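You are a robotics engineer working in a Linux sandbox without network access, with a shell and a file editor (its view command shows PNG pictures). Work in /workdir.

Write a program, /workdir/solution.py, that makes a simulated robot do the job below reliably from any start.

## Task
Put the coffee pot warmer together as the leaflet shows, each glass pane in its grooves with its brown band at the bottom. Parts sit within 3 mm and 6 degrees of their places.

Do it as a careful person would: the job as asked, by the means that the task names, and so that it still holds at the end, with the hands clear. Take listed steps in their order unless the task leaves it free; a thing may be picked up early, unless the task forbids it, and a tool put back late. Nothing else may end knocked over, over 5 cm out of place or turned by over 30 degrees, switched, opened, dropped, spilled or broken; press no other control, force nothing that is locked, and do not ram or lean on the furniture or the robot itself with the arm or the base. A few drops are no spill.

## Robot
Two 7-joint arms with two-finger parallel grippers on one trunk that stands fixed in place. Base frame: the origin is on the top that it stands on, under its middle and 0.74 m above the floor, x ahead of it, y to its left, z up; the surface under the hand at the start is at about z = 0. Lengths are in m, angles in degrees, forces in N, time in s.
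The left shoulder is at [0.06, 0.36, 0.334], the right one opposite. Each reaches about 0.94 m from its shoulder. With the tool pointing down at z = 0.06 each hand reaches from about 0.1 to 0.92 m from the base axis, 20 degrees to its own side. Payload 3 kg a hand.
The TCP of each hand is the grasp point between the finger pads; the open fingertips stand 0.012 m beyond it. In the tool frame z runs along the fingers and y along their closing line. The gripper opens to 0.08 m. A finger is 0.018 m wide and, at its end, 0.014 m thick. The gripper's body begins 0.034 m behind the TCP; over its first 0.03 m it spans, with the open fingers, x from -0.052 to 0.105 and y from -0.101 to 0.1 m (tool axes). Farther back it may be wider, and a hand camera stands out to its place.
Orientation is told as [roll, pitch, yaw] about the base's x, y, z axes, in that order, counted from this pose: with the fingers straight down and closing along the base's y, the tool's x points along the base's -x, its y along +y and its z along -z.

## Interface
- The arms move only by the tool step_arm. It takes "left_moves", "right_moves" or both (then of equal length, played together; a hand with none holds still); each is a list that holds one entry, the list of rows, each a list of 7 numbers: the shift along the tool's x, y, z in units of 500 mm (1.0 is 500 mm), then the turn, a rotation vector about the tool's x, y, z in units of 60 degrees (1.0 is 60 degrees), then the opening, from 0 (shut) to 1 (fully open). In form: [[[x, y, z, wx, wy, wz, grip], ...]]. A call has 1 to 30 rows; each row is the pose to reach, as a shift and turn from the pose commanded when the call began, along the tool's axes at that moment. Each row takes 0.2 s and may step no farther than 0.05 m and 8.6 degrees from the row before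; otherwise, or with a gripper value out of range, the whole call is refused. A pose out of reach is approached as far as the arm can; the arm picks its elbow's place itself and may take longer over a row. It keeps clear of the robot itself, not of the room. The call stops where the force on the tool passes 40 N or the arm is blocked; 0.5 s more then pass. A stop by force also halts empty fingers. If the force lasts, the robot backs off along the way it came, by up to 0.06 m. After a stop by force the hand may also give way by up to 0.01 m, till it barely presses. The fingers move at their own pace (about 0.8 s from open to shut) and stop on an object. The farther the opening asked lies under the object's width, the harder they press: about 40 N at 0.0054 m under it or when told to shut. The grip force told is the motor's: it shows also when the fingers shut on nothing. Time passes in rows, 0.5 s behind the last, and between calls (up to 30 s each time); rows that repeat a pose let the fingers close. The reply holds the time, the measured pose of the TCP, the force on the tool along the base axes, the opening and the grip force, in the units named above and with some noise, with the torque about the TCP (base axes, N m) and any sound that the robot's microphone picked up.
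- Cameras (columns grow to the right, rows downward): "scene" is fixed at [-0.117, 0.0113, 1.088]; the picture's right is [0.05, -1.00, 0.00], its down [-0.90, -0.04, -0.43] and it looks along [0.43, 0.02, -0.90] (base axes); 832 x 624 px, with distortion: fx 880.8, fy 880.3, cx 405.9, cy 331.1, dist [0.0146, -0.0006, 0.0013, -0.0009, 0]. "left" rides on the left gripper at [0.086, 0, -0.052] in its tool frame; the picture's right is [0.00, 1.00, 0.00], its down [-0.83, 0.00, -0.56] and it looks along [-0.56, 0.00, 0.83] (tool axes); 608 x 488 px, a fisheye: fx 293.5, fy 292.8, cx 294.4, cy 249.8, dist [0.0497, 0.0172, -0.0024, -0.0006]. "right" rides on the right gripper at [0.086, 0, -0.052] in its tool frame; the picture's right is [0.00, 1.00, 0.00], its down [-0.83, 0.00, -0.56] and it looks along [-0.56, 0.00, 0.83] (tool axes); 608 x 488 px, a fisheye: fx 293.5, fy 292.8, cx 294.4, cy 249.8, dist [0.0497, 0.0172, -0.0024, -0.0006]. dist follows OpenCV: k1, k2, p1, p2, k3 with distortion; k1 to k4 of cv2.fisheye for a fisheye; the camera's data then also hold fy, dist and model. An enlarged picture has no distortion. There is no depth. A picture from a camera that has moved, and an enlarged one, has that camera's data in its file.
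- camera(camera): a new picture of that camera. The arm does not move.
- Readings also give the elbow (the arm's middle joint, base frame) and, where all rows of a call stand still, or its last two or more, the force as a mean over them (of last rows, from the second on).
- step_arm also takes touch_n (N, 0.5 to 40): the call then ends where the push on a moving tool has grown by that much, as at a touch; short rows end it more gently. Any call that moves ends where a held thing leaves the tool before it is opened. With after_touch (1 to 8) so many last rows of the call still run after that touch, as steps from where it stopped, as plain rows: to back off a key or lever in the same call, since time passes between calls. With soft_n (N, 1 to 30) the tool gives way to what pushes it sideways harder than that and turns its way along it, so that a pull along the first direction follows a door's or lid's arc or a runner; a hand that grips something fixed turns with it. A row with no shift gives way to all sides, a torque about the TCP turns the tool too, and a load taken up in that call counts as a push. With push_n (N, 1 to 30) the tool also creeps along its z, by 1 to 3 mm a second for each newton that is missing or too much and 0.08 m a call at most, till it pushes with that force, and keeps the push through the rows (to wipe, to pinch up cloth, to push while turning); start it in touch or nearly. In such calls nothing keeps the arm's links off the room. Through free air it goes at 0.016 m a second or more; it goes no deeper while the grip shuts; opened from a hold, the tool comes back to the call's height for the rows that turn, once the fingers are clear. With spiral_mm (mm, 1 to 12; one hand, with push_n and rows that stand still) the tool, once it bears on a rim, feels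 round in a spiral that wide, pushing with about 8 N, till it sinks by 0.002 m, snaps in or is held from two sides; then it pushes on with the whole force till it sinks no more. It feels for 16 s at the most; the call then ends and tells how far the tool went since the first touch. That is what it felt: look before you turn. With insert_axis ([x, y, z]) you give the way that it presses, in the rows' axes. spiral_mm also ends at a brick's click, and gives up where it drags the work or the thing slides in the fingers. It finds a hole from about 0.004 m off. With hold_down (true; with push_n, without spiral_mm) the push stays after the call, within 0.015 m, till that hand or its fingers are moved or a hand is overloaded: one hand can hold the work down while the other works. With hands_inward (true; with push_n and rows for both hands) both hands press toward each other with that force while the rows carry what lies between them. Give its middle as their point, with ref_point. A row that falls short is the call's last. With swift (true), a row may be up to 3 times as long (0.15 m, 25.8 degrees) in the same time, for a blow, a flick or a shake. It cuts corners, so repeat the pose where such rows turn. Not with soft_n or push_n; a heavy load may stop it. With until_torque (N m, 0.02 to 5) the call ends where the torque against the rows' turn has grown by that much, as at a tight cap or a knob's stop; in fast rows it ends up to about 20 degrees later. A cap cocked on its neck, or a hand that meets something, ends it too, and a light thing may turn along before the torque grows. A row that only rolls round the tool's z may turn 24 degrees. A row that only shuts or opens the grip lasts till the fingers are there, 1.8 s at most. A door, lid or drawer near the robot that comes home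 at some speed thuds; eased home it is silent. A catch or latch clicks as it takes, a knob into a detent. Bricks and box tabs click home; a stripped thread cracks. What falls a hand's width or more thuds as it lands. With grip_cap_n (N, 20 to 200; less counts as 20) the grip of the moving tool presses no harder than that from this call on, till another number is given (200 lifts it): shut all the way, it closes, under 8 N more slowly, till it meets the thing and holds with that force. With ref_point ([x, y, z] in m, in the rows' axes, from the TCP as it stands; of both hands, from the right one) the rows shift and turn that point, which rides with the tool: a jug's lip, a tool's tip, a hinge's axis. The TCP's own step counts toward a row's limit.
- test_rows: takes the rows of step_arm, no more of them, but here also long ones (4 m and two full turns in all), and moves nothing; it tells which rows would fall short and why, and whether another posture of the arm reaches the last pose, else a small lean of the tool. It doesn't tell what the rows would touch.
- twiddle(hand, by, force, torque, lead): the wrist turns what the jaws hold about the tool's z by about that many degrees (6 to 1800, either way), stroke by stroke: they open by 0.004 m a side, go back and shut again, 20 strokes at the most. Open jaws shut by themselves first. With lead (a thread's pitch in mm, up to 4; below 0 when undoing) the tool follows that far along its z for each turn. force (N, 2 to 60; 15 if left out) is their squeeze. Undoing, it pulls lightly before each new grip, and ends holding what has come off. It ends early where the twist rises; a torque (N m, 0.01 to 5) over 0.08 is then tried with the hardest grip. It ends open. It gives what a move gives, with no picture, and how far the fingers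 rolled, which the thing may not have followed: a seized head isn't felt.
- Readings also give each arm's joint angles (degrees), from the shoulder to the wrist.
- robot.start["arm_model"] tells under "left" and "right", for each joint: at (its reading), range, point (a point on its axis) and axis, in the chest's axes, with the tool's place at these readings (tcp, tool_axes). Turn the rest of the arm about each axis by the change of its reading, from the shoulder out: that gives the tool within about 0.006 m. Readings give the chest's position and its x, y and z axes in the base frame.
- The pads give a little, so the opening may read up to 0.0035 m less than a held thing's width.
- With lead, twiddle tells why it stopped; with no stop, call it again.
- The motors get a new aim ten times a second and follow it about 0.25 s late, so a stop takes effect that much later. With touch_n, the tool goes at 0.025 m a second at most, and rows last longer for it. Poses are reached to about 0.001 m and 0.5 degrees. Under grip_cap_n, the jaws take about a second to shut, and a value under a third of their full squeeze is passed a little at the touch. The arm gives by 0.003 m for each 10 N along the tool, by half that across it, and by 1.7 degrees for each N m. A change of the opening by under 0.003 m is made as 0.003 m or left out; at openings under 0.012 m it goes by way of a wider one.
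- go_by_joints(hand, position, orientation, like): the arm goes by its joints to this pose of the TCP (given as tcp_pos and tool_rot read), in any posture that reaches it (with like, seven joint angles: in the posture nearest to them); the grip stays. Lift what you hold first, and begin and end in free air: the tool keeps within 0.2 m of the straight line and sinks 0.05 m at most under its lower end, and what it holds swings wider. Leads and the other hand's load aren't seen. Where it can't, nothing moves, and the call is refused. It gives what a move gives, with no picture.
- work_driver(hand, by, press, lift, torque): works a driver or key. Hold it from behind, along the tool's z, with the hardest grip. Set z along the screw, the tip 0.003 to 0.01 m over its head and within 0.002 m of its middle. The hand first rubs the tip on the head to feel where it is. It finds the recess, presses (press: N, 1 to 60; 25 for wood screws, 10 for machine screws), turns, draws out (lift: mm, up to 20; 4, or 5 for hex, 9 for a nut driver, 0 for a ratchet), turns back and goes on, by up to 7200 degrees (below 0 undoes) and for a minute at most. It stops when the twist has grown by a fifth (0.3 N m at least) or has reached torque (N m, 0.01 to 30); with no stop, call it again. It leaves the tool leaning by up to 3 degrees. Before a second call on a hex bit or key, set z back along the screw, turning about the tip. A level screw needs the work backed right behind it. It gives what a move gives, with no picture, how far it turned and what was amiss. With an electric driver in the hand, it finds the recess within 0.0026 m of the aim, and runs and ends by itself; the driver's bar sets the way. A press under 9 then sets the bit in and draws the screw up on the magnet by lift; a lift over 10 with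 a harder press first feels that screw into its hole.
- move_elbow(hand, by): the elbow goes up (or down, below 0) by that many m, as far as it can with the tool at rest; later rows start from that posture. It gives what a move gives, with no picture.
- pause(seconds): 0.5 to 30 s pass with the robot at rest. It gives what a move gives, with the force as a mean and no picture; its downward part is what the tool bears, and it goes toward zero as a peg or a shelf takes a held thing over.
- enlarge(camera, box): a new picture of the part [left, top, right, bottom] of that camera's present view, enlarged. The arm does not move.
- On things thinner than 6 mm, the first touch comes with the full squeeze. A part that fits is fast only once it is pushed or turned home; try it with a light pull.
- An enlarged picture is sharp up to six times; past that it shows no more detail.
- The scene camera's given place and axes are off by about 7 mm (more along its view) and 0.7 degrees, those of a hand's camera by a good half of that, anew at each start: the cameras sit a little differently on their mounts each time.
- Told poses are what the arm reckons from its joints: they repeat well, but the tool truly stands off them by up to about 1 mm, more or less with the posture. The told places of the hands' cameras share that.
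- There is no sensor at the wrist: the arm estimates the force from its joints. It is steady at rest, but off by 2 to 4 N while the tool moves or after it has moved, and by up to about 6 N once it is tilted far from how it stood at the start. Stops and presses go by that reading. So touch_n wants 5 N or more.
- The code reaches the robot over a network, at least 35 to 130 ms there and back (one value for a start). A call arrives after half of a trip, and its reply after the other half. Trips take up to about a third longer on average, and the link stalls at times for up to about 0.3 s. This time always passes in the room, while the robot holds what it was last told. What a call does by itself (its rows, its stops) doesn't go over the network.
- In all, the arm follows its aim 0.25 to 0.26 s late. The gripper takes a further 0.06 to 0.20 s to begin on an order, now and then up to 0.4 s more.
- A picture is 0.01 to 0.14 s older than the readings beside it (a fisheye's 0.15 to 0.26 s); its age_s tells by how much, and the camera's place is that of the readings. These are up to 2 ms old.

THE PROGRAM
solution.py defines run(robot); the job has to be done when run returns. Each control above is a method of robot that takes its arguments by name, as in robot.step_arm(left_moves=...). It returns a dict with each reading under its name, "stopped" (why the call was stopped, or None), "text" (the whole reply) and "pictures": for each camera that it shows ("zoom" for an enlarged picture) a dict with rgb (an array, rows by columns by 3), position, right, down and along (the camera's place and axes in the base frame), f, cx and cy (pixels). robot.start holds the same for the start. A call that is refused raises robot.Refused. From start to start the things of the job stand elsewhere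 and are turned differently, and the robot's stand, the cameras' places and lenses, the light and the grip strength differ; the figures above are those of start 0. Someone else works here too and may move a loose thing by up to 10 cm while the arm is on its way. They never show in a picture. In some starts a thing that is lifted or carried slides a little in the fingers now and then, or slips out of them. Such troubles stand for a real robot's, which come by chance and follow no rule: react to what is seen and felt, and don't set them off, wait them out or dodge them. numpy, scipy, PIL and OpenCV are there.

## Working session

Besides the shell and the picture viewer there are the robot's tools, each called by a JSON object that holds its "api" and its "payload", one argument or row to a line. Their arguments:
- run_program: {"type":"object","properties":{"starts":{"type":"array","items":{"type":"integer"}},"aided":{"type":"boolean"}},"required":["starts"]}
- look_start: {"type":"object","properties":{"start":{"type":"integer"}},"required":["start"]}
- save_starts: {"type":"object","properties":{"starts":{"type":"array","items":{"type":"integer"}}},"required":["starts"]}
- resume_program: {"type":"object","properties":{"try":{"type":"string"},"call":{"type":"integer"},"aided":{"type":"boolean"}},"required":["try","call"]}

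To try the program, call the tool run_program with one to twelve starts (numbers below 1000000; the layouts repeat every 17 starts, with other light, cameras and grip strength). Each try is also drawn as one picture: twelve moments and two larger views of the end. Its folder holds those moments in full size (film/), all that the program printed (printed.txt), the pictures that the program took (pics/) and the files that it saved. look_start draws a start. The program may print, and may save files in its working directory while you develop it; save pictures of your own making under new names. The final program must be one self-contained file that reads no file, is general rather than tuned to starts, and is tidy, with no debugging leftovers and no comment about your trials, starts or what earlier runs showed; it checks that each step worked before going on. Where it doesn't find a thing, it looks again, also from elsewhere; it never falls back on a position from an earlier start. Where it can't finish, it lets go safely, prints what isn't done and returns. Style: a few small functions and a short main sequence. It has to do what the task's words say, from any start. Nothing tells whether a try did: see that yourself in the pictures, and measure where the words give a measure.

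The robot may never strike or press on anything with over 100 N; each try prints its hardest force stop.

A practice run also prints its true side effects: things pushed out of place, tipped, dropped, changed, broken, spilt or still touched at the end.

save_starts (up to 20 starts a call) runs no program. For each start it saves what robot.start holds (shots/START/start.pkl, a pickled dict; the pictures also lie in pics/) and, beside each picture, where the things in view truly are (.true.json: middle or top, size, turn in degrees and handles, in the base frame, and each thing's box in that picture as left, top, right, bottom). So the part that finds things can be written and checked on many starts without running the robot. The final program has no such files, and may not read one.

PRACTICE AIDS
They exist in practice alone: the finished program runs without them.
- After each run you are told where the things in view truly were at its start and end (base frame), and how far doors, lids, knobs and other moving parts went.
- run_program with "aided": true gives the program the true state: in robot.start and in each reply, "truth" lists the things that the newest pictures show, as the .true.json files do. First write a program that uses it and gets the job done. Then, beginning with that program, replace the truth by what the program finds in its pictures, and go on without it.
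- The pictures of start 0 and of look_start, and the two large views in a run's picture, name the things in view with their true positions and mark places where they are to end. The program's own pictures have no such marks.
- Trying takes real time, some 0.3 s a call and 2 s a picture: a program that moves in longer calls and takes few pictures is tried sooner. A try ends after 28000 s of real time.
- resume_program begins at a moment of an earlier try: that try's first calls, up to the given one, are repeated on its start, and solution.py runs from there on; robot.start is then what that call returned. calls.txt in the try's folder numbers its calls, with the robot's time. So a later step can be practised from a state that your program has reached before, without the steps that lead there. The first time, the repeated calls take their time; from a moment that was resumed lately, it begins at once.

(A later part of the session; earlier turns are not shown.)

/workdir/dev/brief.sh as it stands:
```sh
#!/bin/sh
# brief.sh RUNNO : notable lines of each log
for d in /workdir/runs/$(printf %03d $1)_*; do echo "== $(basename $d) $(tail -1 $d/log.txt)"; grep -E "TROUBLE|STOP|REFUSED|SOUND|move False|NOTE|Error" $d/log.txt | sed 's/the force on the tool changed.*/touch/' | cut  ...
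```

{"api": "run_program", "payload": {
  "starts": [102,103,104,105,106,107,108,109,110,111,112,113]
}}

```text
start 102: the program ran to its end; ended at 713 s after 423 calls; force stops 0; side effects: none; picture: runs/030_start102/film.png
truly, at the start (base frame, m): brass candle cup middle [0.158, 0.165, 0.006], turned -113.0 degrees; white tealight middle [0.169, -0.002, 0.008], turned 174.0 degrees; short glass chimney middle [0.263, 0.312, 0.023], turned -156.0 degrees; short green glass pane middle [0.28, 0.124, 0.04], turned -83.0 degrees; short green glass pane middle [0.319, 0.129, 0.04], turned -83.0 degrees; long orange glass pane middle [0.359, 0.133, 0.04], turned -83.0 degrees; long orange glass pane middle [0.399, 0.138, 0.04], turned -83.0 degrees; bronze crown frame middle [0.422, -0.301, 0.008], turned -48.0 degrees; long brass grate bar middle [0.238, -0.292, 0.009], turned -35.0 degrees; short brass grate bar middle [0.132, -0.056, 0.009], turned -174.0 degrees; leaflet middle [0.64, -0.076, 0.133], turned -90.0 degrees; beech pane stand middle [0.339, 0.131, 0.01], turned -83.0 degrees; bronze warmer base middle [0.315, -0.03, 0.047], turned -90.0 degrees; beech bar stand middle [0.275, -0.22, 0.007], turned -90.0 degrees
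truly, at the end (base frame, m): brass candle cup middle [0.316, -0.03, 0.016], turned -23.0 degrees; white tealight middle [0.316, -0.03, 0.022], turned -141.0 degrees; short glass chimney middle [0.316, -0.03, 0.037], turned 32.0 degrees; short green glass pane middle [0.315, -0.095, 0.048], turned -180.0 degrees; short green glass pane middle [0.315, 0.035, 0.048], turned 0.0 degrees; long orange glass pane middle [0.27, -0.029, 0.048], turned -90.0 degrees; long orange glass pane middle [0.36, -0.03, 0.048], turned -90.0 degrees; bronze crown frame middle [0.316, -0.03, 0.092], turned -90.0 degrees; long brass grate bar middle [0.316, -0.03, 0.1], turned -90.0 degrees; short brass grate bar middle [0.315, -0.03, 0.1], turned 180.0 degrees
the short bar is no longer where it was
The warmer is put together.

start 103: the program ran to its end; ended at 790 s after 447 calls; force stops 0; side effects: none; picture: runs/030_start103/film.png
truly, at the start (base frame, m): brass candle cup middle [0.176, -0.122, 0.006], turned 169.0 degrees; white tealight middle [0.48, 0.245, 0.008], turned -81.0 degrees; short glass chimney middle [0.106, -0.019, 0.023], turned 33.0 degrees; short green glass pane middle [0.302, 0.158, 0.04], turned -72.0 degrees; short green glass pane middle [0.341, 0.17, 0.04], turned -72.0 degrees; long orange glass pane middle [0.379, 0.182, 0.04], turned -72.0 degrees; long orange glass pane middle [0.417, 0.194, 0.04], turned -72.0 degrees; bronze crown frame middle [0.408, -0.266, 0.008], turned -86.0 degrees; long brass grate bar middle [0.23, -0.073, 0.009], turned -86.0 degrees; short brass grate bar middle [0.166, -0.21, 0.009], turned -1.0 degrees; leaflet middle [0.613, -0.032, 0.133], turned -98.0 degrees; beech pane stand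 middle [0.36, 0.176, 0.01], turned -72.0 degrees
truly, at the end (base frame, m): brass candle cup middle [0.315, -0.03, 0.016], turned -39.0 degrees; white tealight middle [0.315, -0.03, 0.022], turned -36.0 degrees; short glass chimney middle [0.316, -0.03, 0.037], turned -6.0 degrees; short green glass pane middle [0.315, -0.095, 0.048], turned 0.0 degrees; short green glass pane middle [0.315, 0.035, 0.048], turned 180.0 degrees; long orange glass pane middle [0.36, -0.03, 0.048], turned -90.0 degrees; long orange glass pane middle [0.27, -0.03, 0.048], turned -90.0 degrees; bronze crown frame middle [0.314, -0.03, 0.092], turned -90.0 degrees; long brass grate bar middle [0.314, -0.03, 0.1], turned -90.0 degrees; short brass grate bar middle [0.314, -0.031, 0.1], turned 0.0 degrees
the cup is no longer where it was
The warmer is put together.

start 104: the program ran to its end; ended at 614 s after 386 calls; force stops 0; side effects: none; picture: runs/030_start104/film.png
truly, at the start (base frame, m): brass candle cup middle [0.29, 0.287, 0.006], turned -101.0 degrees; white tealight middle [0.078, 0.149, 0.008], turned 104.0 degrees; short glass chimney middle [0.158, 0.174, 0.023], turned -162.0 degrees; short green glass pane middle [0.338, 0.159, 0.04], turned -78.0 degrees; short green glass pane middle [0.377, 0.167, 0.04], turned -78.0 degrees; long orange glass pane middle [0.416, 0.175, 0.04], turned -78.0 degrees; long orange glass pane middle [0.455, 0.183, 0.04], turned -78.0 degrees; bronze crown frame middle [0.438, -0.228, 0.008], turned 101.0 degrees; long brass grate bar middle [0.167, -0.24, 0.009], turned 125.0 degrees; short brass grate bar middle [0.19, -0.134, 0.009], turned 168.0 degrees; leaflet middle [0.634, -0.05, 0.133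], turned -90.0 degrees; beech pane stand middle [0.397, 0.171, 0.01], turned -78.0 degrees; bronze warmer base middle [0.315, -0.03, 0.047], turned -90.0 degrees
truly, at the end (base frame, m): brass candle cup middle [0.314, -0.03, 0.016], turned -170.0 degrees; white tealight middle [0.314, -0.03, 0.022], turned 148.0 degrees; short glass chimney middle [0.315, -0.031, 0.037], turned -58.0 degrees; short green glass pane middle [0.315, -0.095, 0.048], turned 0.0 degrees; short green glass pane middle [0.316, 0.035, 0.048], turned 0.0 degrees; long orange glass pane middle [0.27, -0.03, 0.048], turned -90.0 degrees; long orange glass pane middle [0.36, -0.03, 0.048], turned -90.0 degrees; bronze crown frame middle [0.315, -0.03, 0.092], turned 90.0 degrees; long brass grate bar middle [0.316, -0.031, 0.1], turned -90.0 degrees; short brass grate bar middle [0.315, -0.03, 0.1], turned 0.0 degrees
The warmer is put together.

start 105: the program ran to its end; ended at 696 s after 409 calls; force stops 0; side effects: none; picture: runs/030_start105/film.png
truly, at the start (base frame, m): brass candle cup middle [0.475, -0.028, 0.006], turned -157.0 degrees; white tealight middle [0.086, 0.103, 0.008], turned -38.0 degrees; short glass chimney middle [0.275, 0.256, 0.023], turned 28.0 degrees; short green glass pane middle [0.344, 0.093, 0.04], turned -77.0 degrees; short green glass pane middle [0.383, 0.101, 0.04], turned -77.0 degrees; long orange glass pane middle [0.422, 0.11, 0.04], turned -77.0 degrees; long orange glass pane middle [0.461, 0.119, 0.04], turned -77.0 degrees; bronze crown frame middle [0.306, -0.42, 0.008], turned -99.0 degrees; long brass grate bar middle [0.132, -0.049, 0.009], turned 43.0 degrees; short brass grate bar middle [0.048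, -0.157, 0.009], turned -96.0 degrees; leaflet middle [0.64, -0.116, 0.133], turned -90.0 degrees; beech pane stand middle [0.403, 0.106, 0.01], turned -77.0 degrees; bronze warmer base middle [0.315, -0.08, 0.047], turned -90.0 degrees
truly, at the end (base frame, m): brass candle cup middle [0.315, -0.08, 0.016], turned -31.0 degrees; white tealight middle [0.314, -0.08, 0.022], turned -46.0 degrees; short glass chimney middle [0.315, -0.08, 0.037], turned -47.0 degrees; short green glass pane middle [0.315, -0.015, 0.048], turned 180.0 degrees; short green glass pane middle [0.315, -0.145, 0.048], turned 180.0 degrees; long orange glass pane middle [0.36, -0.081, 0.048], turned -90.0 degrees; long orange glass pane middle [0.27, -0.08, 0.048], turned -90.0 degrees; bronze crown frame middle [0.315, -0.08, 0.092], turned 90.0 degrees; long brass grate bar middle [0.315, -0.081, 0.1], turned -90.0 degrees; short brass grate bar middle [0.314, -0.081, 0.1], turned 180.0 degrees
The warmer is put together.

start 106: the program ran to its end; ended at 1159 s after 408 calls; force stops 0; side effects: none; picture: runs/030_start106/film.png
truly, at the start (base frame, m): brass candle cup middle [0.116, -0.034, 0.006], turned 146.0 degrees; white tealight middle [0.494, 0.083, 0.008], turned -171.0 degrees; short glass chimney middle [0.315, 0.189, 0.023], turned 5.0 degrees; short green glass pane middle [0.299, 0.036, 0.04], turned -72.0 degrees; short green glass pane middle [0.337, 0.048, 0.04], turned -72.0 degrees; long orange glass pane middle [0.375, 0.06, 0.04], turned -72.0 degrees; long orange glass pane middle [0.413, 0.072, 0.04], turned -72.0 degrees; bronze crown frame middle [0.431, -0.307, 0.008], turned -86.0 degrees; long brass grate bar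 middle [0.106, -0.179, 0.009], turned -146.0 degrees; short brass grate bar middle [0.203, -0.38, 0.009], turned 102.0 degrees; leaflet middle [0.636, -0.172, 0.133], turned -88.0 degrees; beech pane stand middle [0.356, 0.054, 0.01], turned -72.0 degrees
truly, at the end (base frame, m): brass candle cup middle [0.315, -0.129, 0.016], turned -52.0 degrees; white tealight middle [0.315, -0.129, 0.022], turned -80.0 degrees; short glass chimney middle [0.315, -0.13, 0.037], turned 103.0 degrees; short green glass pane middle [0.306, 0.039, 0.04], turned -73.0 degrees; short green glass pane middle [0.342, 0.05, 0.04], turned -73.0 degrees; long orange glass pane middle [0.4, 0.066, 0.044], turned -73.0 degrees; long orange glass pane middle [0.421, 0.074, 0.04], turned -73.0 degrees; bronze crown frame middle [0.431, -0.307, 0.008], turned -86.0 degrees; long brass grate bar middle [0.106, -0.179, 0.009], turned -146.0 degrees; short brass grate bar middle [0.164, 0.136, 0.009], turned -180.0 degrees
the long pane 1 slipped out of the fingers
the long pane 1 cannot be reached
the long pane 1 is no longer where it was
the fingers did not close on the long pane 1
Not done: long pane 1, long pane 2, short pane 1, short pane 2, frame, long bar, short bar

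start 107: the program ran to its end; ended at 653 s after 391 calls; force stops 0; side effects: none; picture: runs/030_start107/film.png
truly, at the start (base frame, m): brass candle cup middle [0.178, 0.072, 0.006], turned -21.0 degrees; white tealight middle [0.485, 0.248, 0.008], turned 105.0 degrees; short glass chimney middle [0.277, 0.177, 0.023], turned -145.0 degrees; short green glass pane middle [0.381, 0.146, 0.04], turned -91.0 degrees; short green glass pane middle [0.421, 0.145, 0.04], turned -91.0 degrees; long orange glass pane middle [0.461, 0.144, 0.04], turned -91.0 degrees; long orange glass pane middle [0.501, 0.144, 0.04], turned -91.0 degrees; bronze crown frame middle [0.459, -0.259, 0.008], turned -92.0 degrees; long brass grate bar middle [0.045, -0.099, 0.009], turned 2.0 degrees; short brass grate bar middle [0.191, -0.113, 0.009], turned 57.0 degrees; leaflet middle [0.641, -0.046, 0.133], turned -92.0 degrees; beech pane stand middle [0.441, 0.145, 0.01], turned -91.0 degrees; bronze warmer base middle [0.315, -0.03, 0.047], turned -90.0 degrees; beech bar stand middle [0.275, -0.22, 0.007], turned -90.0 degrees
truly, at the end (base frame, m): brass candle cup middle [0.315, -0.03, 0.016], turned 85.0 degrees; white tealight middle [0.315, -0.031, 0.022], turned -53.0 degrees; short glass chimney middle [0.316, -0.03, 0.037], turned 96.0 degrees; short green glass pane middle [0.314, -0.095, 0.048], turned 180.0 degrees; short green glass pane middle [0.315, 0.035, 0.048], turned 0.0 degrees; long orange glass pane middle [0.27, -0.03, 0.048], turned -90.0 degrees; long orange glass pane middle [0.36, -0.03, 0.048], turned -90.0 degrees; bronze crown frame middle [0.316, -0.03, 0.092], turned -90.0 degrees; long brass grate bar middle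 [0.316, -0.03, 0.1], turned -90.0 degrees; short brass grate bar middle [0.315, -0.03, 0.1], turned 180.0 degrees
The warmer is put together.

start 108: the program ran to its end; ended at 685 s after 372 calls; force stops 0; side effects: none; picture: runs/030_start108/film.png
truly, at the start (base frame, m): brass candle cup middle [0.292, 0.417, 0.006], turned -54.0 degrees; white tealight middle [0.451, -0.039, 0.008], turned -156.0 degrees; short glass chimney middle [0.478, 0.323, 0.023], turned 179.0 degrees; short green glass pane middle [0.23, 0.28, 0.04], turned -107.0 degrees; short green glass pane middle [0.268, 0.268, 0.04], turned -107.0 degrees; long orange glass pane middle [0.306, 0.256, 0.04], turned -107.0 degrees; long orange glass pane middle [0.344, 0.244, 0.04], turned -107.0 degrees; bronze crown frame middle [0.441, -0.209, 0.008], turned -6.0 degrees; long brass grate bar middle [0.136, 0.16, 0.009], turned 71.0 degrees; short brass grate bar middle [0.453, 0.047, 0.009], turned -49.0 degrees; leaflet middle [0.644, 0.034, 0.133], turned -90.0 degrees; bronze warmer base middle [0.315, 0.07, 0.047], turned -90.0 degrees; beech pane stand middle [0.287, 0.262, 0.01], turned -107.0 degrees
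truly, at the end (base frame, m): brass candle cup middle [0.315, 0.07, 0.016], turned 156.0 degrees; white tealight middle [0.315, 0.07, 0.022], turned -66.0 degrees; short glass chimney middle [0.316, 0.07, 0.037], turned 145.0 degrees; short green glass pane middle [0.23, 0.28, 0.04], turned -107.0 degrees; short green glass pane middle [0.315, 0.005, 0.048], turned 0.0 degrees; long orange glass pane middle [0.27, 0.07, 0.048], turned -90.0 degrees; long orange glass pane middle [0.36, 0.07, 0.048], turned -90.0 degrees; bronze crown frame middle [0.441, -0.209, 0.008], turned -6.0 degrees; long brass grate bar middle [0.136, 0.16, 0.009], turned 71.0 degrees; short brass grate bar middle [0.453, 0.047, 0.009], turned -49.0 degrees
the short pane 2 cannot be reached
the short pane 2 cannot be reached
the short pane 2 cannot be reached
the short pane 2 cannot be reached
Not done: short pane 2, frame, long bar, short bar

start 109: the program ran to its end; ended at 1191 s after 656 calls; force stops 0; side effects: none; picture: runs/030_start109/film.png
truly, at the start (base frame, m): brass candle cup middle [0.432, 0.074, 0.006], turned -64.0 degrees; white tealight middle [0.206, 0.37, 0.008], turned -15.0 degrees; short glass chimney middle [0.378, 0.404, 0.023], turned 63.0 degrees; short green glass pane middle [0.356, 0.284, 0.04], turned -99.0 degrees; short green glass pane middle [0.396, 0.278, 0.04], turned -99.0 degrees; long orange glass pane middle [0.435, 0.272, 0.04], turned -99.0 degrees; long orange glass pane middle [0.475, 0.265, 0.04], turned -99.0 degrees; bronze crown frame middle [0.437, -0.095, 0.008], turned -9.0 degrees; long brass grate bar middle [0.24, 0.241, 0.009], turned 147.0 degrees; short brass grate bar middle [0.101,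 0.081, 0.009], turned -141.0 degrees; leaflet middle [0.644, 0.06, 0.133], turned -89.0 degrees; bronze warmer base middle [0.315, 0.07, 0.047], turned -90.0 degrees; beech pane stand middle [0.415, 0.275, 0.01], turned -99.0 degrees; beech bar stand middle [0.275, -0.12, 0.007], turned -90.0 degrees
truly, at the end (base frame, m): brass candle cup middle [0.315, 0.07, 0.016], turned 27.0 degrees; white tealight middle [0.315, 0.07, 0.022], turned 90.0 degrees; short glass chimney middle [0.316, 0.069, 0.037], turned -87.0 degrees; short green glass pane middle [0.315, 0.005, 0.048], turned 180.0 degrees; short green glass pane middle [0.315, 0.135, 0.048], turned 180.0 degrees; long orange glass pane middle [0.36, 0.07, 0.048], turned -90.0 degrees; long orange glass pane middle [0.271, 0.07, 0.048], turned -90.0 degrees; bronze crown frame middle [0.315, 0.07, 0.092], turned -90.0 degrees; long brass grate bar middle [0.315, 0.071, 0.1], turned 90.0 degrees; short brass grate bar middle [0.101, 0.081, 0.009], turned -141.0 degrees
the long pane 1 does not go into its place
the short bar is no longer where it was
the short bar is no longer where it was
the short bar is no longer where it was
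the short bar is no longer where it was
Not done: short bar

start 110: the program ran to its end; ended at 747 s after 447 calls; force stops 0; side effects: none; picture: runs/030_start110/film.png
truly, at the start (base frame, m): brass candle cup middle [0.16, 0.094, 0.006], turned 136.0 degrees; white tealight middle [0.467, -0.103, 0.008], turned -20.0 degrees; short glass chimney middle [0.26, 0.02, 0.023], turned 85.0 degrees; short green glass pane middle [0.326, 0.038, 0.04], turned -83.0 degrees; short green glass pane middle [0.365, 0.043, 0.04], turned -83.0 degrees; long orange glass pane middle [0.405, 0.048, 0.04], turned -83.0 degrees; long orange glass pane middle [0.445, 0.053, 0.04], turned -83.0 degrees; bronze crown frame middle [0.412, -0.329, 0.008], turned -91.0 degrees; long brass grate bar middle [0.404, -0.159, 0.009], turned 81.0 degrees; short brass grate bar middle [0.328, -0.297, 0.009], turned 90.0 degrees; leaflet middle [0.615, -0.132, 0.133], turned -90.0 degrees; beech pane stand middle [0.385, 0.045, 0.01], turned -83.0 degrees; beech bar stand middle [0.275, -0.32, 0.007], turned -90.0 degrees; bronze warmer base middle [0.315, -0.13, 0.047], turned -90.0 degrees
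truly, at the end (base frame, m): brass candle cup middle [0.314, -0.13, 0.016], turned 24.0 degrees; white tealight middle [0.314, -0.13, 0.022], turned 106.0 degrees; short glass chimney middle [0.314, -0.13, 0.037], turned 129.0 degrees; short green glass pane middle [0.315, -0.195, 0.048], turned 0.0 degrees; short green glass pane middle [0.315, -0.065, 0.048], turned 0.0 degrees; long orange glass pane middle [0.27, -0.13, 0.048], turned -90.0 degrees; long orange glass pane middle [0.36, -0.13, 0.048], turned -90.0 degrees; bronze crown frame middle [0.315, -0.13, 0.092], turned -90.0 degrees; long brass grate bar middle [0.315, -0.13, 0.1], turned -91.0 degrees; short brass grate bar middle [0.315, -0.13, 0.1], turned 179.0 degrees
the hand was stopped on its way down to the long bar
The warmer is put together.

start 111: the program ran to its end; ended at 719 s after 420 calls; force stops 0; side effects: none; picture: runs/030_start111/film.png
truly, at the start (base frame, m): brass candle cup middle [0.16, 0.077, 0.006], turned 79.0 degrees; white tealight middle [0.143, -0.014, 0.008], turned -74.0 degrees; short glass chimney middle [0.321, 0.221, 0.023], turned -23.0 degrees; short green glass pane middle [0.253, 0.087, 0.04], turned -126.0 degrees; short green glass pane middle [0.285, 0.063, 0.04], turned -126.0 degrees; long orange glass pane middle [0.317, 0.04, 0.04], turned -126.0 degrees; long orange glass pane middle [0.35, 0.016, 0.04], turned -126.0 degrees; bronze crown frame middle [0.371, -0.356, 0.008], turned 170.0 degrees; long brass grate bar middle [0.109, -0.123, 0.009], turned -93.0 degrees; short brass grate bar middle [0.225, -0.279, 0.009], turned 14.0 degrees; leaflet middle [0.541, -0.035, 0.133], turned -92.0 degrees
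truly, at the end (base frame, m): brass candle cup middle [0.265, -0.13, 0.016], turned 154.0 degrees; white tealight middle [0.265, -0.13, 0.022], turned 16.0 degrees; short glass chimney middle [0.265, -0.13, 0.037], turned 61.0 degrees; short green glass pane middle [0.265, -0.065, 0.048], turned 0.0 degrees; short green glass pane middle [0.265, -0.195, 0.048], turned -180.0 degrees; long orange glass pane middle [0.22, -0.129, 0.048], turned -90.0 degrees; long orange glass pane middle [0.31, -0.131, 0.048], turned -90.0 degrees; bronze crown frame middle [0.265, -0.131, 0.092], turned 90.0 degrees; long brass grate bar middle [0.265, -0.131, 0.1], turned 90.0 degrees; short brass grate bar middle [0.265, -0.131, 0.1], turned 0.0 degrees
The warmer is put together.

start 112: the program ran to its end; ended at 791 s after 443 calls; force stops 0; side effects: none; picture: runs/030_start112/film.png
truly, at the start (base frame, m): brass candle cup middle [0.226, 0.128, 0.006], turned -72.0 degrees; white tealight middle [0.078, 0.24, 0.008], turned -179.0 degrees; short glass chimney middle [0.138, 0.075, 0.023], turned 88.0 degrees; short green glass pane middle [0.361, 0.186, 0.04], turned -112.0 degrees; short green glass pane middle [0.399, 0.171, 0.04], turned -112.0 degrees; long orange glass pane middle [0.436, 0.156, 0.04], turned -112.0 degrees; long orange glass pane middle [0.473, 0.142, 0.04], turned -112.0 degrees; bronze crown frame middle [0.388, -0.27, 0.008], turned 87.0 degrees; long brass grate bar middle [0.105, -0.085, 0.009], turned 110.0 degrees; short brass grate bar middle [0.158, -0.229, 0.009], turned 123.0 degrees; leaflet middle [0.625, -0.162, 0.133], turned -86.0 degrees; bronze warmer base middle [0.315, -0.03, 0.047], turned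 -90.0 degrees; beech pane stand middle [0.417, 0.164, 0.01], turned -112.0 degrees; beech bar stand middle [0.275, -0.22, 0.007], turned -90.0 degrees
truly, at the end (base frame, m): brass candle cup middle [0.315, -0.03, 0.016], turned -41.0 degrees; white tealight middle [0.316, -0.03, 0.022], turned -131.0 degrees; short glass chimney middle [0.315, -0.03, 0.037], turned 82.0 degrees; short green glass pane middle [0.315, 0.035, 0.048], turned 0.0 degrees; short green glass pane middle [0.315, -0.095, 0.048], turned -180.0 degrees; long orange glass pane middle [0.27, -0.031, 0.048], turned -90.0 degrees; long orange glass pane middle [0.36, -0.03, 0.048], turned -90.0 degrees; bronze crown frame middle [0.316, -0.03, 0.092], turned 90.0 degrees; long brass grate bar middle [0.316, -0.03, 0.1], turned -90.0 degrees; short brass grate bar middle [0.316, -0.031, 0.1], turned 0.0 degrees
the short bar is no longer where it was
The warmer is put together.

start 113: the program ran to its end; ended at 1142 s after 476 calls; force stops 0; side effects: none; picture: runs/030_start113/film.png
truly, at the start (base frame, m): brass candle cup middle [0.316, 0.235, 0.006], turned 86.0 degrees; white tealight middle [0.423, -0.002, 0.008], turned 62.0 degrees; short glass chimney middle [0.219, 0.112, 0.023], turned -11.0 degrees; short green glass pane middle [0.342, 0.149, 0.04], turned -114.0 degrees; short green glass pane middle [0.379, 0.132, 0.04], turned -114.0 degrees; long orange glass pane middle [0.415, 0.116, 0.04], turned -114.0 degrees; long orange glass pane middle [0.452, 0.099, 0.04], turned -114.0 degrees; bronze crown frame middle [0.428, -0.259, 0.008], turned -94.0 degrees; long brass grate bar middle [0.145, -0.132, 0.009], turned -100.0 degrees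; short brass grate bar middle [0.212, -0.218, 0.009], turned -101.0 degrees; leaflet middle [0.632, -0.135, 0.133], turned -93.0 degrees; bronze warmer base middle [0.315, -0.08, 0.047], turned -90.0 degrees; beech pane stand middle [0.397, 0.124, 0.01], turned -114.0 degrees; beech bar stand middle [0.275, -0.27, 0.007], turned -90.0 degrees
truly, at the end (base frame, m): brass candle cup middle [0.315, -0.08, 0.016], turned 18.0 degrees; white tealight middle [0.316, -0.079, 0.022], turned -33.0 degrees; short glass chimney middle [0.316, -0.08, 0.037], turned 79.0 degrees; short green glass pane middle [0.373, 0.139, 0.044], turned -114.0 degrees; short green glass pane middle [0.391, 0.126, 0.04], turned -114.0 degrees; long orange glass pane middle [0.27, -0.08, 0.048], turned -90.0 degrees; long orange glass pane middle [0.36, -0.081, 0.048], turned -90.0 degrees; bronze crown frame middle [0.428, -0.259, 0.008], turned -94.0 degrees; long brass grate bar middle [0.145, -0.132, 0.009], turned -100.0 degrees; short brass grate bar middle [0.212, -0.218, 0.009], turned -101.0 degrees
the tealight is no longer where it was
the short pane 1 slipped out of the fingers
the fingers did not close on the short pane 1
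the short pane 1 cannot be reached
the fingers did not close on the short pane 1
Not done: short pane 1, short pane 2, frame, long bar, short bar
```

```bash
cd /workdir && dev/brief.sh 30 150 8
```

```text
== 030_start102 [712s c423] real 1271s cpu 123s
[580s c358] TROUBLE the short bar is no longer where it was
== 030_start103 [790s c447] real 1613s cpu 224s
[189s c87] NOTE aside chimney True
[219s c98] TROUBLE the cup is no longer where it was
== 030_start104 [614s c386] real 1240s cpu 119s
[352s c207] NOTE hold long pane 2 v35 [  0.09 -16.06   0.14] 
[439s c270] NOTE hold short pane 2 v45 [ -0.01 -15.13   0.1 ] 
== 030_start105 [696s c409] real 1374s cpu 137s
== 030_start106 [1159s c408] real 2022s cpu 588s
[190s c86] NOTE aside short bar True
[396s c200] STOP step_arm stopped in row 4 (left hand): the held thing left the tool; the commanded pose is now the measured one | []
[396s c200]     move False z186.6 off[ 1.14 -0.19 -0.03] goal[ -9.09 190.44  -2.33] F[0.5, -1.5, -1.7] w0.0 q[-23.3 -11.9  68.4 148.   18.8  38.3 -43.
[396s c200] TROUBLE the long pane 1 slipped out of the fingers
[606s c269] TROUBLE the long pane 1 cannot be reached
[861s c333] TROUBLE the long pane 1 is no longer where it was
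[1151s c405] TROUBLE the fingers did not close on the long pane 1
== 030_start107 [653s c391] real 1183s cpu 97s
== 030_start108 [685s c372] real 1340s cpu 210s
[323s c176] NOTE hold long pane 1 v30 [-0.25 -6.6  -0.02] 
[424s c263] TROUBLE the short pane 2 cannot be reached
[486s c301] TROUBLE the short pane 2 cannot be reached
[566s c335] TROUBLE the short pane 2 cannot be reached
[646s c369] TROUBLE the short pane 2 cannot be reached
== 030_start109 [1191s c656] real 2034s cpu 262s
[191s c87] NOTE aside tealight True
[385s c205] NOTE hold long pane 1 v34 [-0.56 -2.99 -0.08] 
[390s c209] NOTE hold long pane 1 v35 [ -0.66 -13.4    0.37] 
[395s c212] STOP step_arm stopped in row 5 (right hand): touch
[395s c212]     move False z152.5 off[-0.4   0.76  0.05] goal[-0.4   0.76 55.22] F[0.2, 0.9, 0.1] w3.6 q[ -6.2  25.8  60.8 130.5 -35.6  41.6 -10.8]
[396s c213] NOTE retry long pane 1
[400s c216] NOTE hold long pane 1 v36 [ 1.04 15.02 -0.21] 
[405s c220] NOTE hold long pane 1 v37 [-0.33 -2.86 -0.44] 
== 030_start110 [747s c447] real 1619s cpu 242s
[150s c67] STOP step_arm stopped in row 1 (left hand): touch
[150s c67]     move False z26.2 off[ 0.04 -0.73  0.04] goal[ 0.02 -0.78  9.8 ] F[0.8, -2.0, -0.1] w27.6 q[ 67.2  40.1 -11.1 110.7  14.7  30.3 -53. ]
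[150s c67] TROUBLE the hand was stopped on its way down to the long bar
[270s c120] NOTE aside long bar True
[630s c363] NOTE retry frame
== 030_start111 [719s c420] real 1411s cpu 173s
[173s c84] NOTE aside short bar True
[532s c303] NOTE hold short pane 2 v49 [-0.17 -5.36 -0.03] 
== 030_start112 [791s c443] real 1499s cpu 196s
[190s c88] NOTE aside tealight True
[645s c377] TROUBLE the short bar is no longer where it was
== 030_start113 [1142s c476] real 1912s cpu 396s
[226s c104] TROUBLE the tealight is no longer where it was
[550s c282] STOP step_arm stopped in row 4 (right hand): the held thing left the tool; the commanded pose is now the measured one | []
[550s c282]     move False z186.7 off[-0.42 -0.78  0.08] goal[ 26.58 136.62  -2.11] F[1.0, -0.9, 0.2] w0.0 q[  6.1  29.3  57.9 118.4 -32.9  50.   16.2
[550s c282] TROUBLE the short pane 1 slipped out of the fingers
[806s c363] TROUBLE the fingers did not close on the short pane 1
[896s c396] TROUBLE the short pane 1 cannot be reached
[1133s c473] TROUBLE the fingers did not close on the short pane 1
```

```bash
cd /workdir && wc -l src/*.py && cat src/5_job.py
```

```text
  294 src/1_geometry.py
  234 src/2_vision.py
  187 src/3_arm.py
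  107 src/4_plan.py
  419 src/5_job.py
 1241 total
# ------------------------------------------------------------------ the job

TABLE = grid(np.arange(-20, 620, 3.), np.arange(-620, 570, 3.))
STATIONS = [(310, 390), (310, 130), (310, -130), (310, -390)]
SPARE_STATIONS = [(240, 0), (400, -230), (400, 230), (340, -500), (340, 480)]
FOUND, SURE = .42, .57
ATTEMPTS = 4
MEETING = (410, 0, 230)
TOPPLING = [step.part for step in STEPS if step.part not in ('cup', 'tealight', 'frame')]
NUDGES = [(0, 0), (0, 0), (.8, 0), (-.8, 0), (0, .6), (0, -.6), (1.6, 0), (-1.6, 0), (2.4, 0), (-2.4, 0)]


class Bench:
    """What is known about the things on the table, and the looks that keep it fresh."""

    def __init__(self, robot):
        self.fixtures, self.shapes = make_robot(), make_things()
        self.things, self.fitted, self.calibrated = {}, {}, False
        self.arms = [Arm(robot, side, self.things) for side in ('left', 'right')]

    def obstacles(self, *skipped):
        return [thing for thing in self.things.values() if thing not in skipped]

    def others(self, *skipped):
        return self.fixtures + self.obstacles(*skipped)

    def use(self, arm):
        for other in self.arms:
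            if other is not arm:
                other.park()

    def overlook(self, x, y, half=270):
        arm = self.arms[0 if y > 200 else 1]
        self.use(arm)
        if arm.swing(pose(x + 44, y, 350, ry=34) @ DOWN) and arm.opening < 80:
            arm.grip(80)
        return arm.look(grid((x - half, x + half), (y - half, y + half), (0,)))

    def survey(self):
        """Finds all that is not yet fitted, looking from further places while something is missing."""
        views = [self.overlook(*spot) for spot in STATIONS]
        for name in self.shapes:
            self.things.pop(name, None)
        if self.fitted:
            self.find_again(views)
        for spot in [*SPARE_STATIONS, None]:
            for name in self.shapes:
                if name not in self.things and (name == 'base' or 'base' in self.things):
                    self.find(name, views, SURE if spot and self.calibrated else FOUND)
            missing = [name for name in self.shapes if name not in self.things]
            if not missing or spot is None:
                return missing
            views.append(self.overlook(*spot))

    def find(self, name, views, least):
        thing, area = self.shapes[name], TABLE
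        if name == 'leaflet':
            area = area[(area[:, 0] > 380) & (abs(area[:, 1]) < 400)]
        others = [other for other in self.others() if 'pane' not in name or other.name != 'pane stand']
        at, support = search(thing.put(pose(z=6 * ('pane' in name))), views, others, area)
        stand = self.things.get('bar stand')
        if name.endswith('bar') and stand and stand.distance(at[:3, 3]) < 5:
            near = area[norm(area - at[:2, 3], axis=1) < 40]
            at, support = search(thing.put(pose(z=7)), views, self.others(stand), near)
        if support < .72 and name in TOPPLING:
            at, support = max((at, support), search(thing.put(thing.on_side()), views, others, area), key=itemgetter(1))
        if support < least:
            return
        self.relocate(thing, at)
        panes = [thing for name, thing in self.things.items() if 'pane' in name]
        if len(panes) == 4 and 'pane stand' not in self.things:
            self.things['pane stand'] = make_pane_stand(panes)
        if not self.calibrated:
            self.calibrated = all([self.calibrate(arm, thing) for arm in self.arms[::-1]])

    def assembly(self):
        """The base with the flat parts on it as one thing, and the things round it."""
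        base = self.shapes['base']
        parts = [self.shapes[name].put(at) for name, at in self.fitted.items() if not self.shapes[name].tubes]
        edges = [np.c_[part.points(), part.edges[:, 3:] @ part.at[:3, :3].T] for part in parts]
        boxes = [np.sort(placed(part.at, corners), 0) for part in parts for corners in part.boxes]
        return (Thing('base', [base.edges, *edges], [*base.boxes, *boxes], at=base.at),
                [thing for thing in self.others(base) if thing.name not in self.fitted])

    def find_again(self, views, *held):
        """Looks for the base, with all that is on it, round its last place."""
        whole, others = self.assembly()
        area = TABLE[norm(TABLE - whole.at[:2, 3], axis=1) < 125]
        at, support = search(whole.put(pose()), views, [*others, *held], area)
        if support < FOUND:
            raise Trouble('the base is not found again')
        self.relocate(self.shapes['base'], at @ pose(rz=180 * (at[:3, 0] @ whole.at[:3, 0] < 0)))

    def relocate(self, thing, at):
        """Notes the thing's new pose; the base and what is fitted on it move as one."""
        thing.at, self.things[thing.name] = at, thing
        if thing.name in self.fitted or thing.name == 'base':
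            base = at @ inv(self.fitted.get(thing.name, pose()))
            for name, on_base in [('base', pose()), *self.fitted.items()]:
                self.things[name] = self.shapes[name]
                self.things[name].at = base @ on_base

    def fit_on(self, part, at):
        """Notes that the part now belongs to the base, at that pose on it."""
        self.fitted[part.name] = at
        self.relocate(self.things['base'], self.things['base'].at)

    def calibrate(self, arm, base):
        """Finds how the camera sits on the hand by looking at the base with the wrist turned."""
        self.use(arm)
        out, views = base.at[:2, 3] - arm.shoulder, []
        over = arm.shoulder + out * max(1, 380 / norm(out))
        for turn in (-60, 20, 90, 160):
            if arm.swing(pose(*over, 240, rz=np.degrees(np.arctan2(out[1], out[0])) - arm.sign * turn) @ DOWN):
                views.append(arm.look(base.points()))
        for reach in ((15, 15, 12, 0, 0, 2), (3, 3, 3, 0, 0, 0)):
            fits = [(view, *settle(base, view, [], reach, (3, 3, 5, .5, .5, 2))) for view in views]
            fits = [(view, at) for view, at, support in fits if support > FOUND]
            if len(fits) < 2:
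                raise Trouble('the base was not seen well enough to set up the cameras')
            error, base.at = mount_error(*zip(*fits))
            arm.mount = arm.mount @ error
        return True

    def track(self, thing, view, *held, least=FOUND):
        """Refines the pose of a thing that stands where it was last seen; False if it does not."""
        glazed = thing.name == 'base' and sum('pane' in name for name in self.fitted) == 4
        model, others = self.assembly() if glazed else (thing, self.others(thing))
        at, support = settle(model, view, [*others, *held], thing.freedoms(6, 0, 0, 3, 1), thing.freedoms(3, .7, .1, 3, .3))
        if support > least:
            self.relocate(thing, at)
        return support > least


class Job:
    """The moves of the assembly. Between `take` and `release` one arm holds `part` at `held` in its tool frame."""

    def __init__(self, robot):
        self.bench = Bench(robot)
        self.arm = self.step = self.part = self.taken = self.held = self.origin = None

    def goal(self, step):
        bench = self.bench
        if step.guide == 'base':
            return bench.things['base'].at @ step.goal
        nominal = next(other.goal for other in STEPS if other.part == step.guide)
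        return bench.things[step.guide].at @ inv(nominal) @ step.goal

    def scene_at(self, step):
        """The things as they will stand when the step is due."""
        earlier = {other.part: other.goal for other in STEPS[:STEPS.index(step)]}
        return [thing.put(self.bench.things['base'].at @ earlier[thing.name]) if thing.name in earlier else thing
                for thing in self.bench.obstacles() if thing.name != step.part]

    def direct_plans(self, step, part):
        arms = [arm for arm in self.bench.arms if not self.part or arm is not self.arm]
        return plans(arms, step, part, self.bench.things['base'].at @ step.goal, self.scene_at(step))

    def choose(self, part, options, opening):
        """The first plan that the arm can follow to its end, and the way to the part."""
        bench, hand, failed = self.bench, hand_points(opening), []
        for plan in options:
            arm, start, end = plan.arm, part.at @ plan.spin @ plan.grasp, plan.goal @ plan.grasp
            if any(other is arm and norm(twist(inv(tried) @ start)) < 17 for other, tried in failed):
                continue
            load = np.r_[hand, placed(inv(plan.grasp), part.edges[:, :3])]
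            if not self.part:
                bench.use(arm)
            way = arm.route(arm.aim, start, hand, bench.obstacles())
            if arm.reaches([*way, start, *arm.route(start, end, load, bench.obstacles(part)), end]):
                return plan, way
            failed.append((arm, start))
            if len(failed) > 24:
                break
        return None, None

    def take(self, step, part, options):
        """Picks the part up by one of the plans and gives that plan; None if none will do."""
        plan, way = self.choose(part, options, step.opening)
        if plan is None:
            return None
        arm, grasp = plan.arm, plan.spin @ plan.grasp
        arm.opening = step.opening
        if not arm.move(*way):
            raise Trouble(f'the hand did not get above the {part.name}')
        for height in (part.points()[:, 2].max() + 22 - (part.at @ grasp)[2, 3], 2):
            if not self.bench.track(part, arm.look(part.points())):
                raise Trouble(f'the {part.name} is no longer where it was')
            if not arm.move(raised(part.at @ grasp, height), touch_n=12):
                raise Trouble(f'the hand was stopped on its way down to the {part.name}')
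        arm.move(part.at @ grasp, step=.8)
        arm.grip(0)
        if not max(step.width - 4.5, .8) < arm.width < step.width + 2:
            arm.grip(step.opening)
            raise Trouble(f'the fingers did not close on the {part.name}')
        if self.part:
            self.origin = level(self.origin, 0)
            self.withdraw()
        else:
            self.origin = part.at @ plan.spin if part.lies() else level(part.at @ plan.spin, part.at[2, 3])
        self.arm, self.step, self.part = arm, step, self.bench.things.pop(part.name)
        self.taken = self.held = inv(plan.grasp)
        self.bring(raised(arm.aim, 16), step=8)
        return plan

    def bring(self, *waypoints, **limits):
        """Moves the held part; False if it was stopped."""
        arrived = self.arm.move(*waypoints, **limits)
        if self.arm.width < self.step.width * .4:
            self.part = None
            raise Trouble(f'the {self.step.part} slipped out of the fingers')
        return arrived

    def carry(self, goal):
        arm = self.arm
        load = np.r_[hand_points(arm.width), placed(self.held, self.part.edges[:, :3])]
        if not self.bring(*arm.route(arm.aim, goal @ inv(self.held), load, self.bench.obstacles())):
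            raise Trouble(f'the hand was stopped while it carried the {self.part.name}')

    def look_past_load(self, points):
        return self.arm.look(np.r_[points, self.load().points(), self.load().points() - (0, 0, 15)])

    def see_hold(self, view):
        """How the part sits in the fingers."""
        at, support = find_in_fingers(self.part.put(self.arm.tool @ self.taken), view)
        if support < FOUND - .1:
            raise Trouble(f'the {self.part.name} is not seen in the fingers')
        return inv(self.arm.tool) @ at

    def load(self):
        return self.part.put(self.arm.tool @ self.held)

    def mate(self):
        return self.bench.things['frame' if self.step.guide == 'frame' else 'base']

    def present(self, spin):
        """Holds the part high over its place, so far aside that it and the base both show, and measures them."""
        offset = self.step.goal[:3, 3] * (1, 1, 0)
        beside = inv(self.step.goal) @ pose(*offset * 26 / max(norm(offset), 1)) @ self.step.goal
        for _ in range(3):
            self.carry(self.goal(self.step) @ beside @ spin @ pose(y=-.6 * inv(self.taken)[1, 3]))
            view = self.look_past_load(self.mate().points())
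            self.held = self.see_hold(view)
            if self.bench.track(self.mate(), view, self.load()):
                return
            self.bring(raised(self.arm.aim, 110))
            view = self.look_past_load(self.mate().at[:3, 3] + grid((-200, 200), (-200, 200), (0,)))
            self.bench.find_again([view], self.load())
        raise Trouble('the base is no longer where it was')

    def insert(self, spin):
        """Measures the held part at its entry and lowers it; each time it is held up, it tries a little aside."""
        arm, step = self.arm, self.step
        seat = lambda: self.goal(step) @ spin @ inv(self.held)
        for nudge in NUDGES:
            self.present(spin)
            self.bring(raised(seat(), arm.aim[2, 3] - seat()[2, 3]))
            self.bring(raised(seat(), step.depth + 5), touch_n=12)
            view = self.look_past_load(self.mate().points())
            held = self.see_hold(view)
            if self.load().offset(arm.tool @ held) > 1.5:
                self.held = held
            self.bench.track(self.mate(), view, self.load(), least=SURE)
            aim = pose(*(self.goal(step) @ spin)[:2, :2] @ nudge) @ seat()
            if self.lower(aim):
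                return
            self.bring(raised(aim, step.depth + 5), step=8)
        raise Trouble(f'the {step.part} does not go into its place')

    def lower(self, seat):
        """Lowers the tool stage by stage; False if it is held up on the way or meets no seat."""
        arm, depth, drop = self.arm, self.step.depth, self.step.drop
        for height, limits in ((depth + 1.5, dict(step=2)), (depth - 2.5, dict(step=1.5)),
                               (min(depth - 2.5, drop + 4), dict(step=4, touch_n=12))):
            if not self.bring(raised(seat, height), **limits) or arm.held_up() > .95:
                return False
        for height in [drop] if drop else (-1, -2.5, -4.5):
            if not self.bring(raised(seat, height), step=1.5) or arm.held_up() > .6:
                break
        return abs(arm.tool[2, 3] - seat[2, 3] - drop) < min(depth / 2, 3.2)

    def release(self):
        arm, self.part = self.arm, None
        arm.grip(self.step.opening)
        arm.move(raised(arm.aim, 20), step=10)
        arm.move(raised(arm.aim, 30))
        arm.raise_elbow()

    def fit_part(self, step):
        bench = self.bench
        part = bench.things[step.part]
        plan = self.hand_over(step, part) if part.lies() and part.boxes else self.take(step, part, self.direct_plans(step, part))
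        if plan is None and not self.part and self.set_aside(step):
            plan = self.take(step, part, self.direct_plans(step, part))
        if plan is None:
            raise Trouble(f'the {part.name} cannot be reached')
        self.insert(inv(bench.things['base'].at @ step.goal) @ plan.goal)
        self.release()
        self.verify(step, part)

    def verify(self, step, part):
        """Checks that the part sits in its place, looking at a flat one from the side."""
        bench, arm = self.bench, self.arm
        for from_side in (not part.tubes, True):
            if from_side:
                arm.turn_aside()
            view = arm.look(np.r_[part.put(self.goal(step)).points(), self.mate().points()])
            bench.track(self.mate(), view, part.put(self.goal(step)), least=SURE)
            part.at = self.goal(step)
            at, support = settle(part, view, bench.others(), (4, 4, 0, 0, 0, 0), (2, 2, 1, 1, 1, .01 if part.tubes else 1))
            if support > FOUND and (abs(twist(inv(part.at) @ at)) < (4.5, 4.5, 2.2, 3, 3, 4)).all():
                return bench.fit_on(part, level(inv(bench.things['base'].at) @ at, step.goal[2, 3]))
        raise Trouble(f'the {part.name} is not seen in its place')

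    def free_spots(self, part):
        """Poses on the table with room round them, the roomiest first."""
        base = self.bench.things['base'].at[:3, 3]
        spots = grid(np.arange(150, 480, 15), np.arange(-450, 460, 15), (10,))
        room = clearance(spots[:, None], self.bench.others(part))
        spots = spots[np.argsort(norm(spots - base, axis=1) / 8 - np.minimum(room, 120))]
        for _ in range(10):
            for yaw in (0,) if part.tubes else (0, 90, 45, -45):
                at = pose(*spots[0, :2], rz=yaw)
                if clearance(part.put(at).points(), self.bench.others(part)) > 30:
                    yield at
            spots = spots[norm(spots - spots[0], axis=1) > 60]

    def set_down(self, spot):
        """Stands the held part on the spot and lets go."""
        part = self.part
        self.carry(spot)
        with suppress(Trouble):
            self.held = self.see_hold(self.look_past_load(spot[None, :3, 3]))
        if self.bring(raised(spot, 5) @ inv(self.held), touch_n=12):
            self.bring(raised(spot, -.5) @ inv(self.held), step=1.5)
        self.release()
        self.bench.relocate(part, spot)

    def set_aside(self, step):
        """Moves a part from where it cannot be taken to its place to a spot from where it can."""
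        bench = self.bench
        part, loose = bench.things[step.part], replace(step, leans=ALL_LEANS)
        ways_to = lambda spot: plans(bench.arms, loose, part, spot, bench.obstacles(part))
        if part.sway or part.lies() and part.boxes or not any(ways_to(raised(part.at, 100))):
            return False
        spots = (spot for spot in self.free_spots(part) if least_cost(self.direct_plans(step, part.put(spot))) < 16)
        plan = self.take(step, part, chain.from_iterable(map(ways_to, islice(spots, 3))))
        if plan:
            self.set_down(plan.goal)
            if not bench.track(part, self.arm.look(part.points())):
                raise Trouble(f'the {part.name} is not seen where it was set down')
        return bool(plan)

    def hand_over(self, step, part):
        """One hand takes a plate that lies flat by its long edges and holds it upright for the other to take."""
        bench, (x, _, z) = self.bench, part.boxes[0][1]
        view = bench.overlook(*part.points().mean(0)[:2], half=75)
        bench.track(part, view)
        part.at = by_its_mark(part, view)
        edgewise = replace(step, rest=part.on_side(), holds=[(end, -z / 2, .3) for end in (x - 10, 10 - x)],
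                           width=z, opening=min(z + 20, 80), leans=(0,), spins=(0,), skews=(0,))
        options = [plans([arm], edgewise, part, pose(*MEETING, rz=90 - 120 * arm.sign), bench.obstacles(part))
                   for arm in bench.arms]
        plan = self.take(edgewise, part, sorted(chain(*options), key=attrgetter('cost')))
        if plan:
            self.carry(plan.goal)
            bench.relocate(part, self.load().at)
            bench.relocate(make_hand(self.arm.width), self.arm.tool)
            return self.take(step, part, self.direct_plans(step, part))

    def withdraw(self):
        """The giving hand opens and draws back to its own side."""
        arm, back = self.arm, self.arm.aim @ pose(z=-90)
        self.bench.things.pop('hand')
        arm.grip(self.step.opening)
        arm.move(back, pose(y=220 * arm.sign) @ back)
        arm.park()

    def let_go(self):
        """Sets a held part down where it came from, or else on whatever is under it."""
        with suppress(Trouble):
            if self.part:
                self.bench.use(self.arm)
                for name in ('hand', self.part.name):
                    self.bench.things.pop(name, None)
                self.set_down(self.origin)
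        if self.part:
            self.arm.move(raised(self.arm.aim, 12 - self.arm.aim[2, 3]), touch_n=10)
            self.release()

    def assemble(self):
        bench = self.bench
        missing = bench.survey()
        todo = [step for step in STEPS if step.part not in bench.fitted]
        if 'base' in missing or todo[0].part in missing:
            raise Trouble(f'not found: {", ".join(missing)}')
        awkward = [step for step in todo if step.part not in missing
                   and least_cost(self.direct_plans(step, bench.things[step.part])) > 22]
        for step in todo:
            awkward = [later for later in awkward if later.part not in bench.fitted and not self.set_aside(later)]
            if step.part in missing:
                raise Trouble(f'not found: {step.part}')
            self.fit_part(step)


def run(robot):
    job, troubles = Job(robot), Counter()
    for arm in job.bench.arms:
        arm.move(raised(arm.aim, 370 - arm.aim[2, 3]))
    while len(job.bench.fitted) < len(STEPS) and troubles[len(job.bench.fitted)] < ATTEMPTS:
        try:
            job.assemble()
        except (Trouble, robot.Refused) as trouble:
            print(trouble)
            troubles[len(job.bench.fitted)] += 1
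            job.let_go()
    job.bench.use(None)
    left = [step.part for step in STEPS if step.part not in job.bench.fitted]
    print(f'Not done: {", ".join(left)}' if left else 'The warmer is put together.')
```

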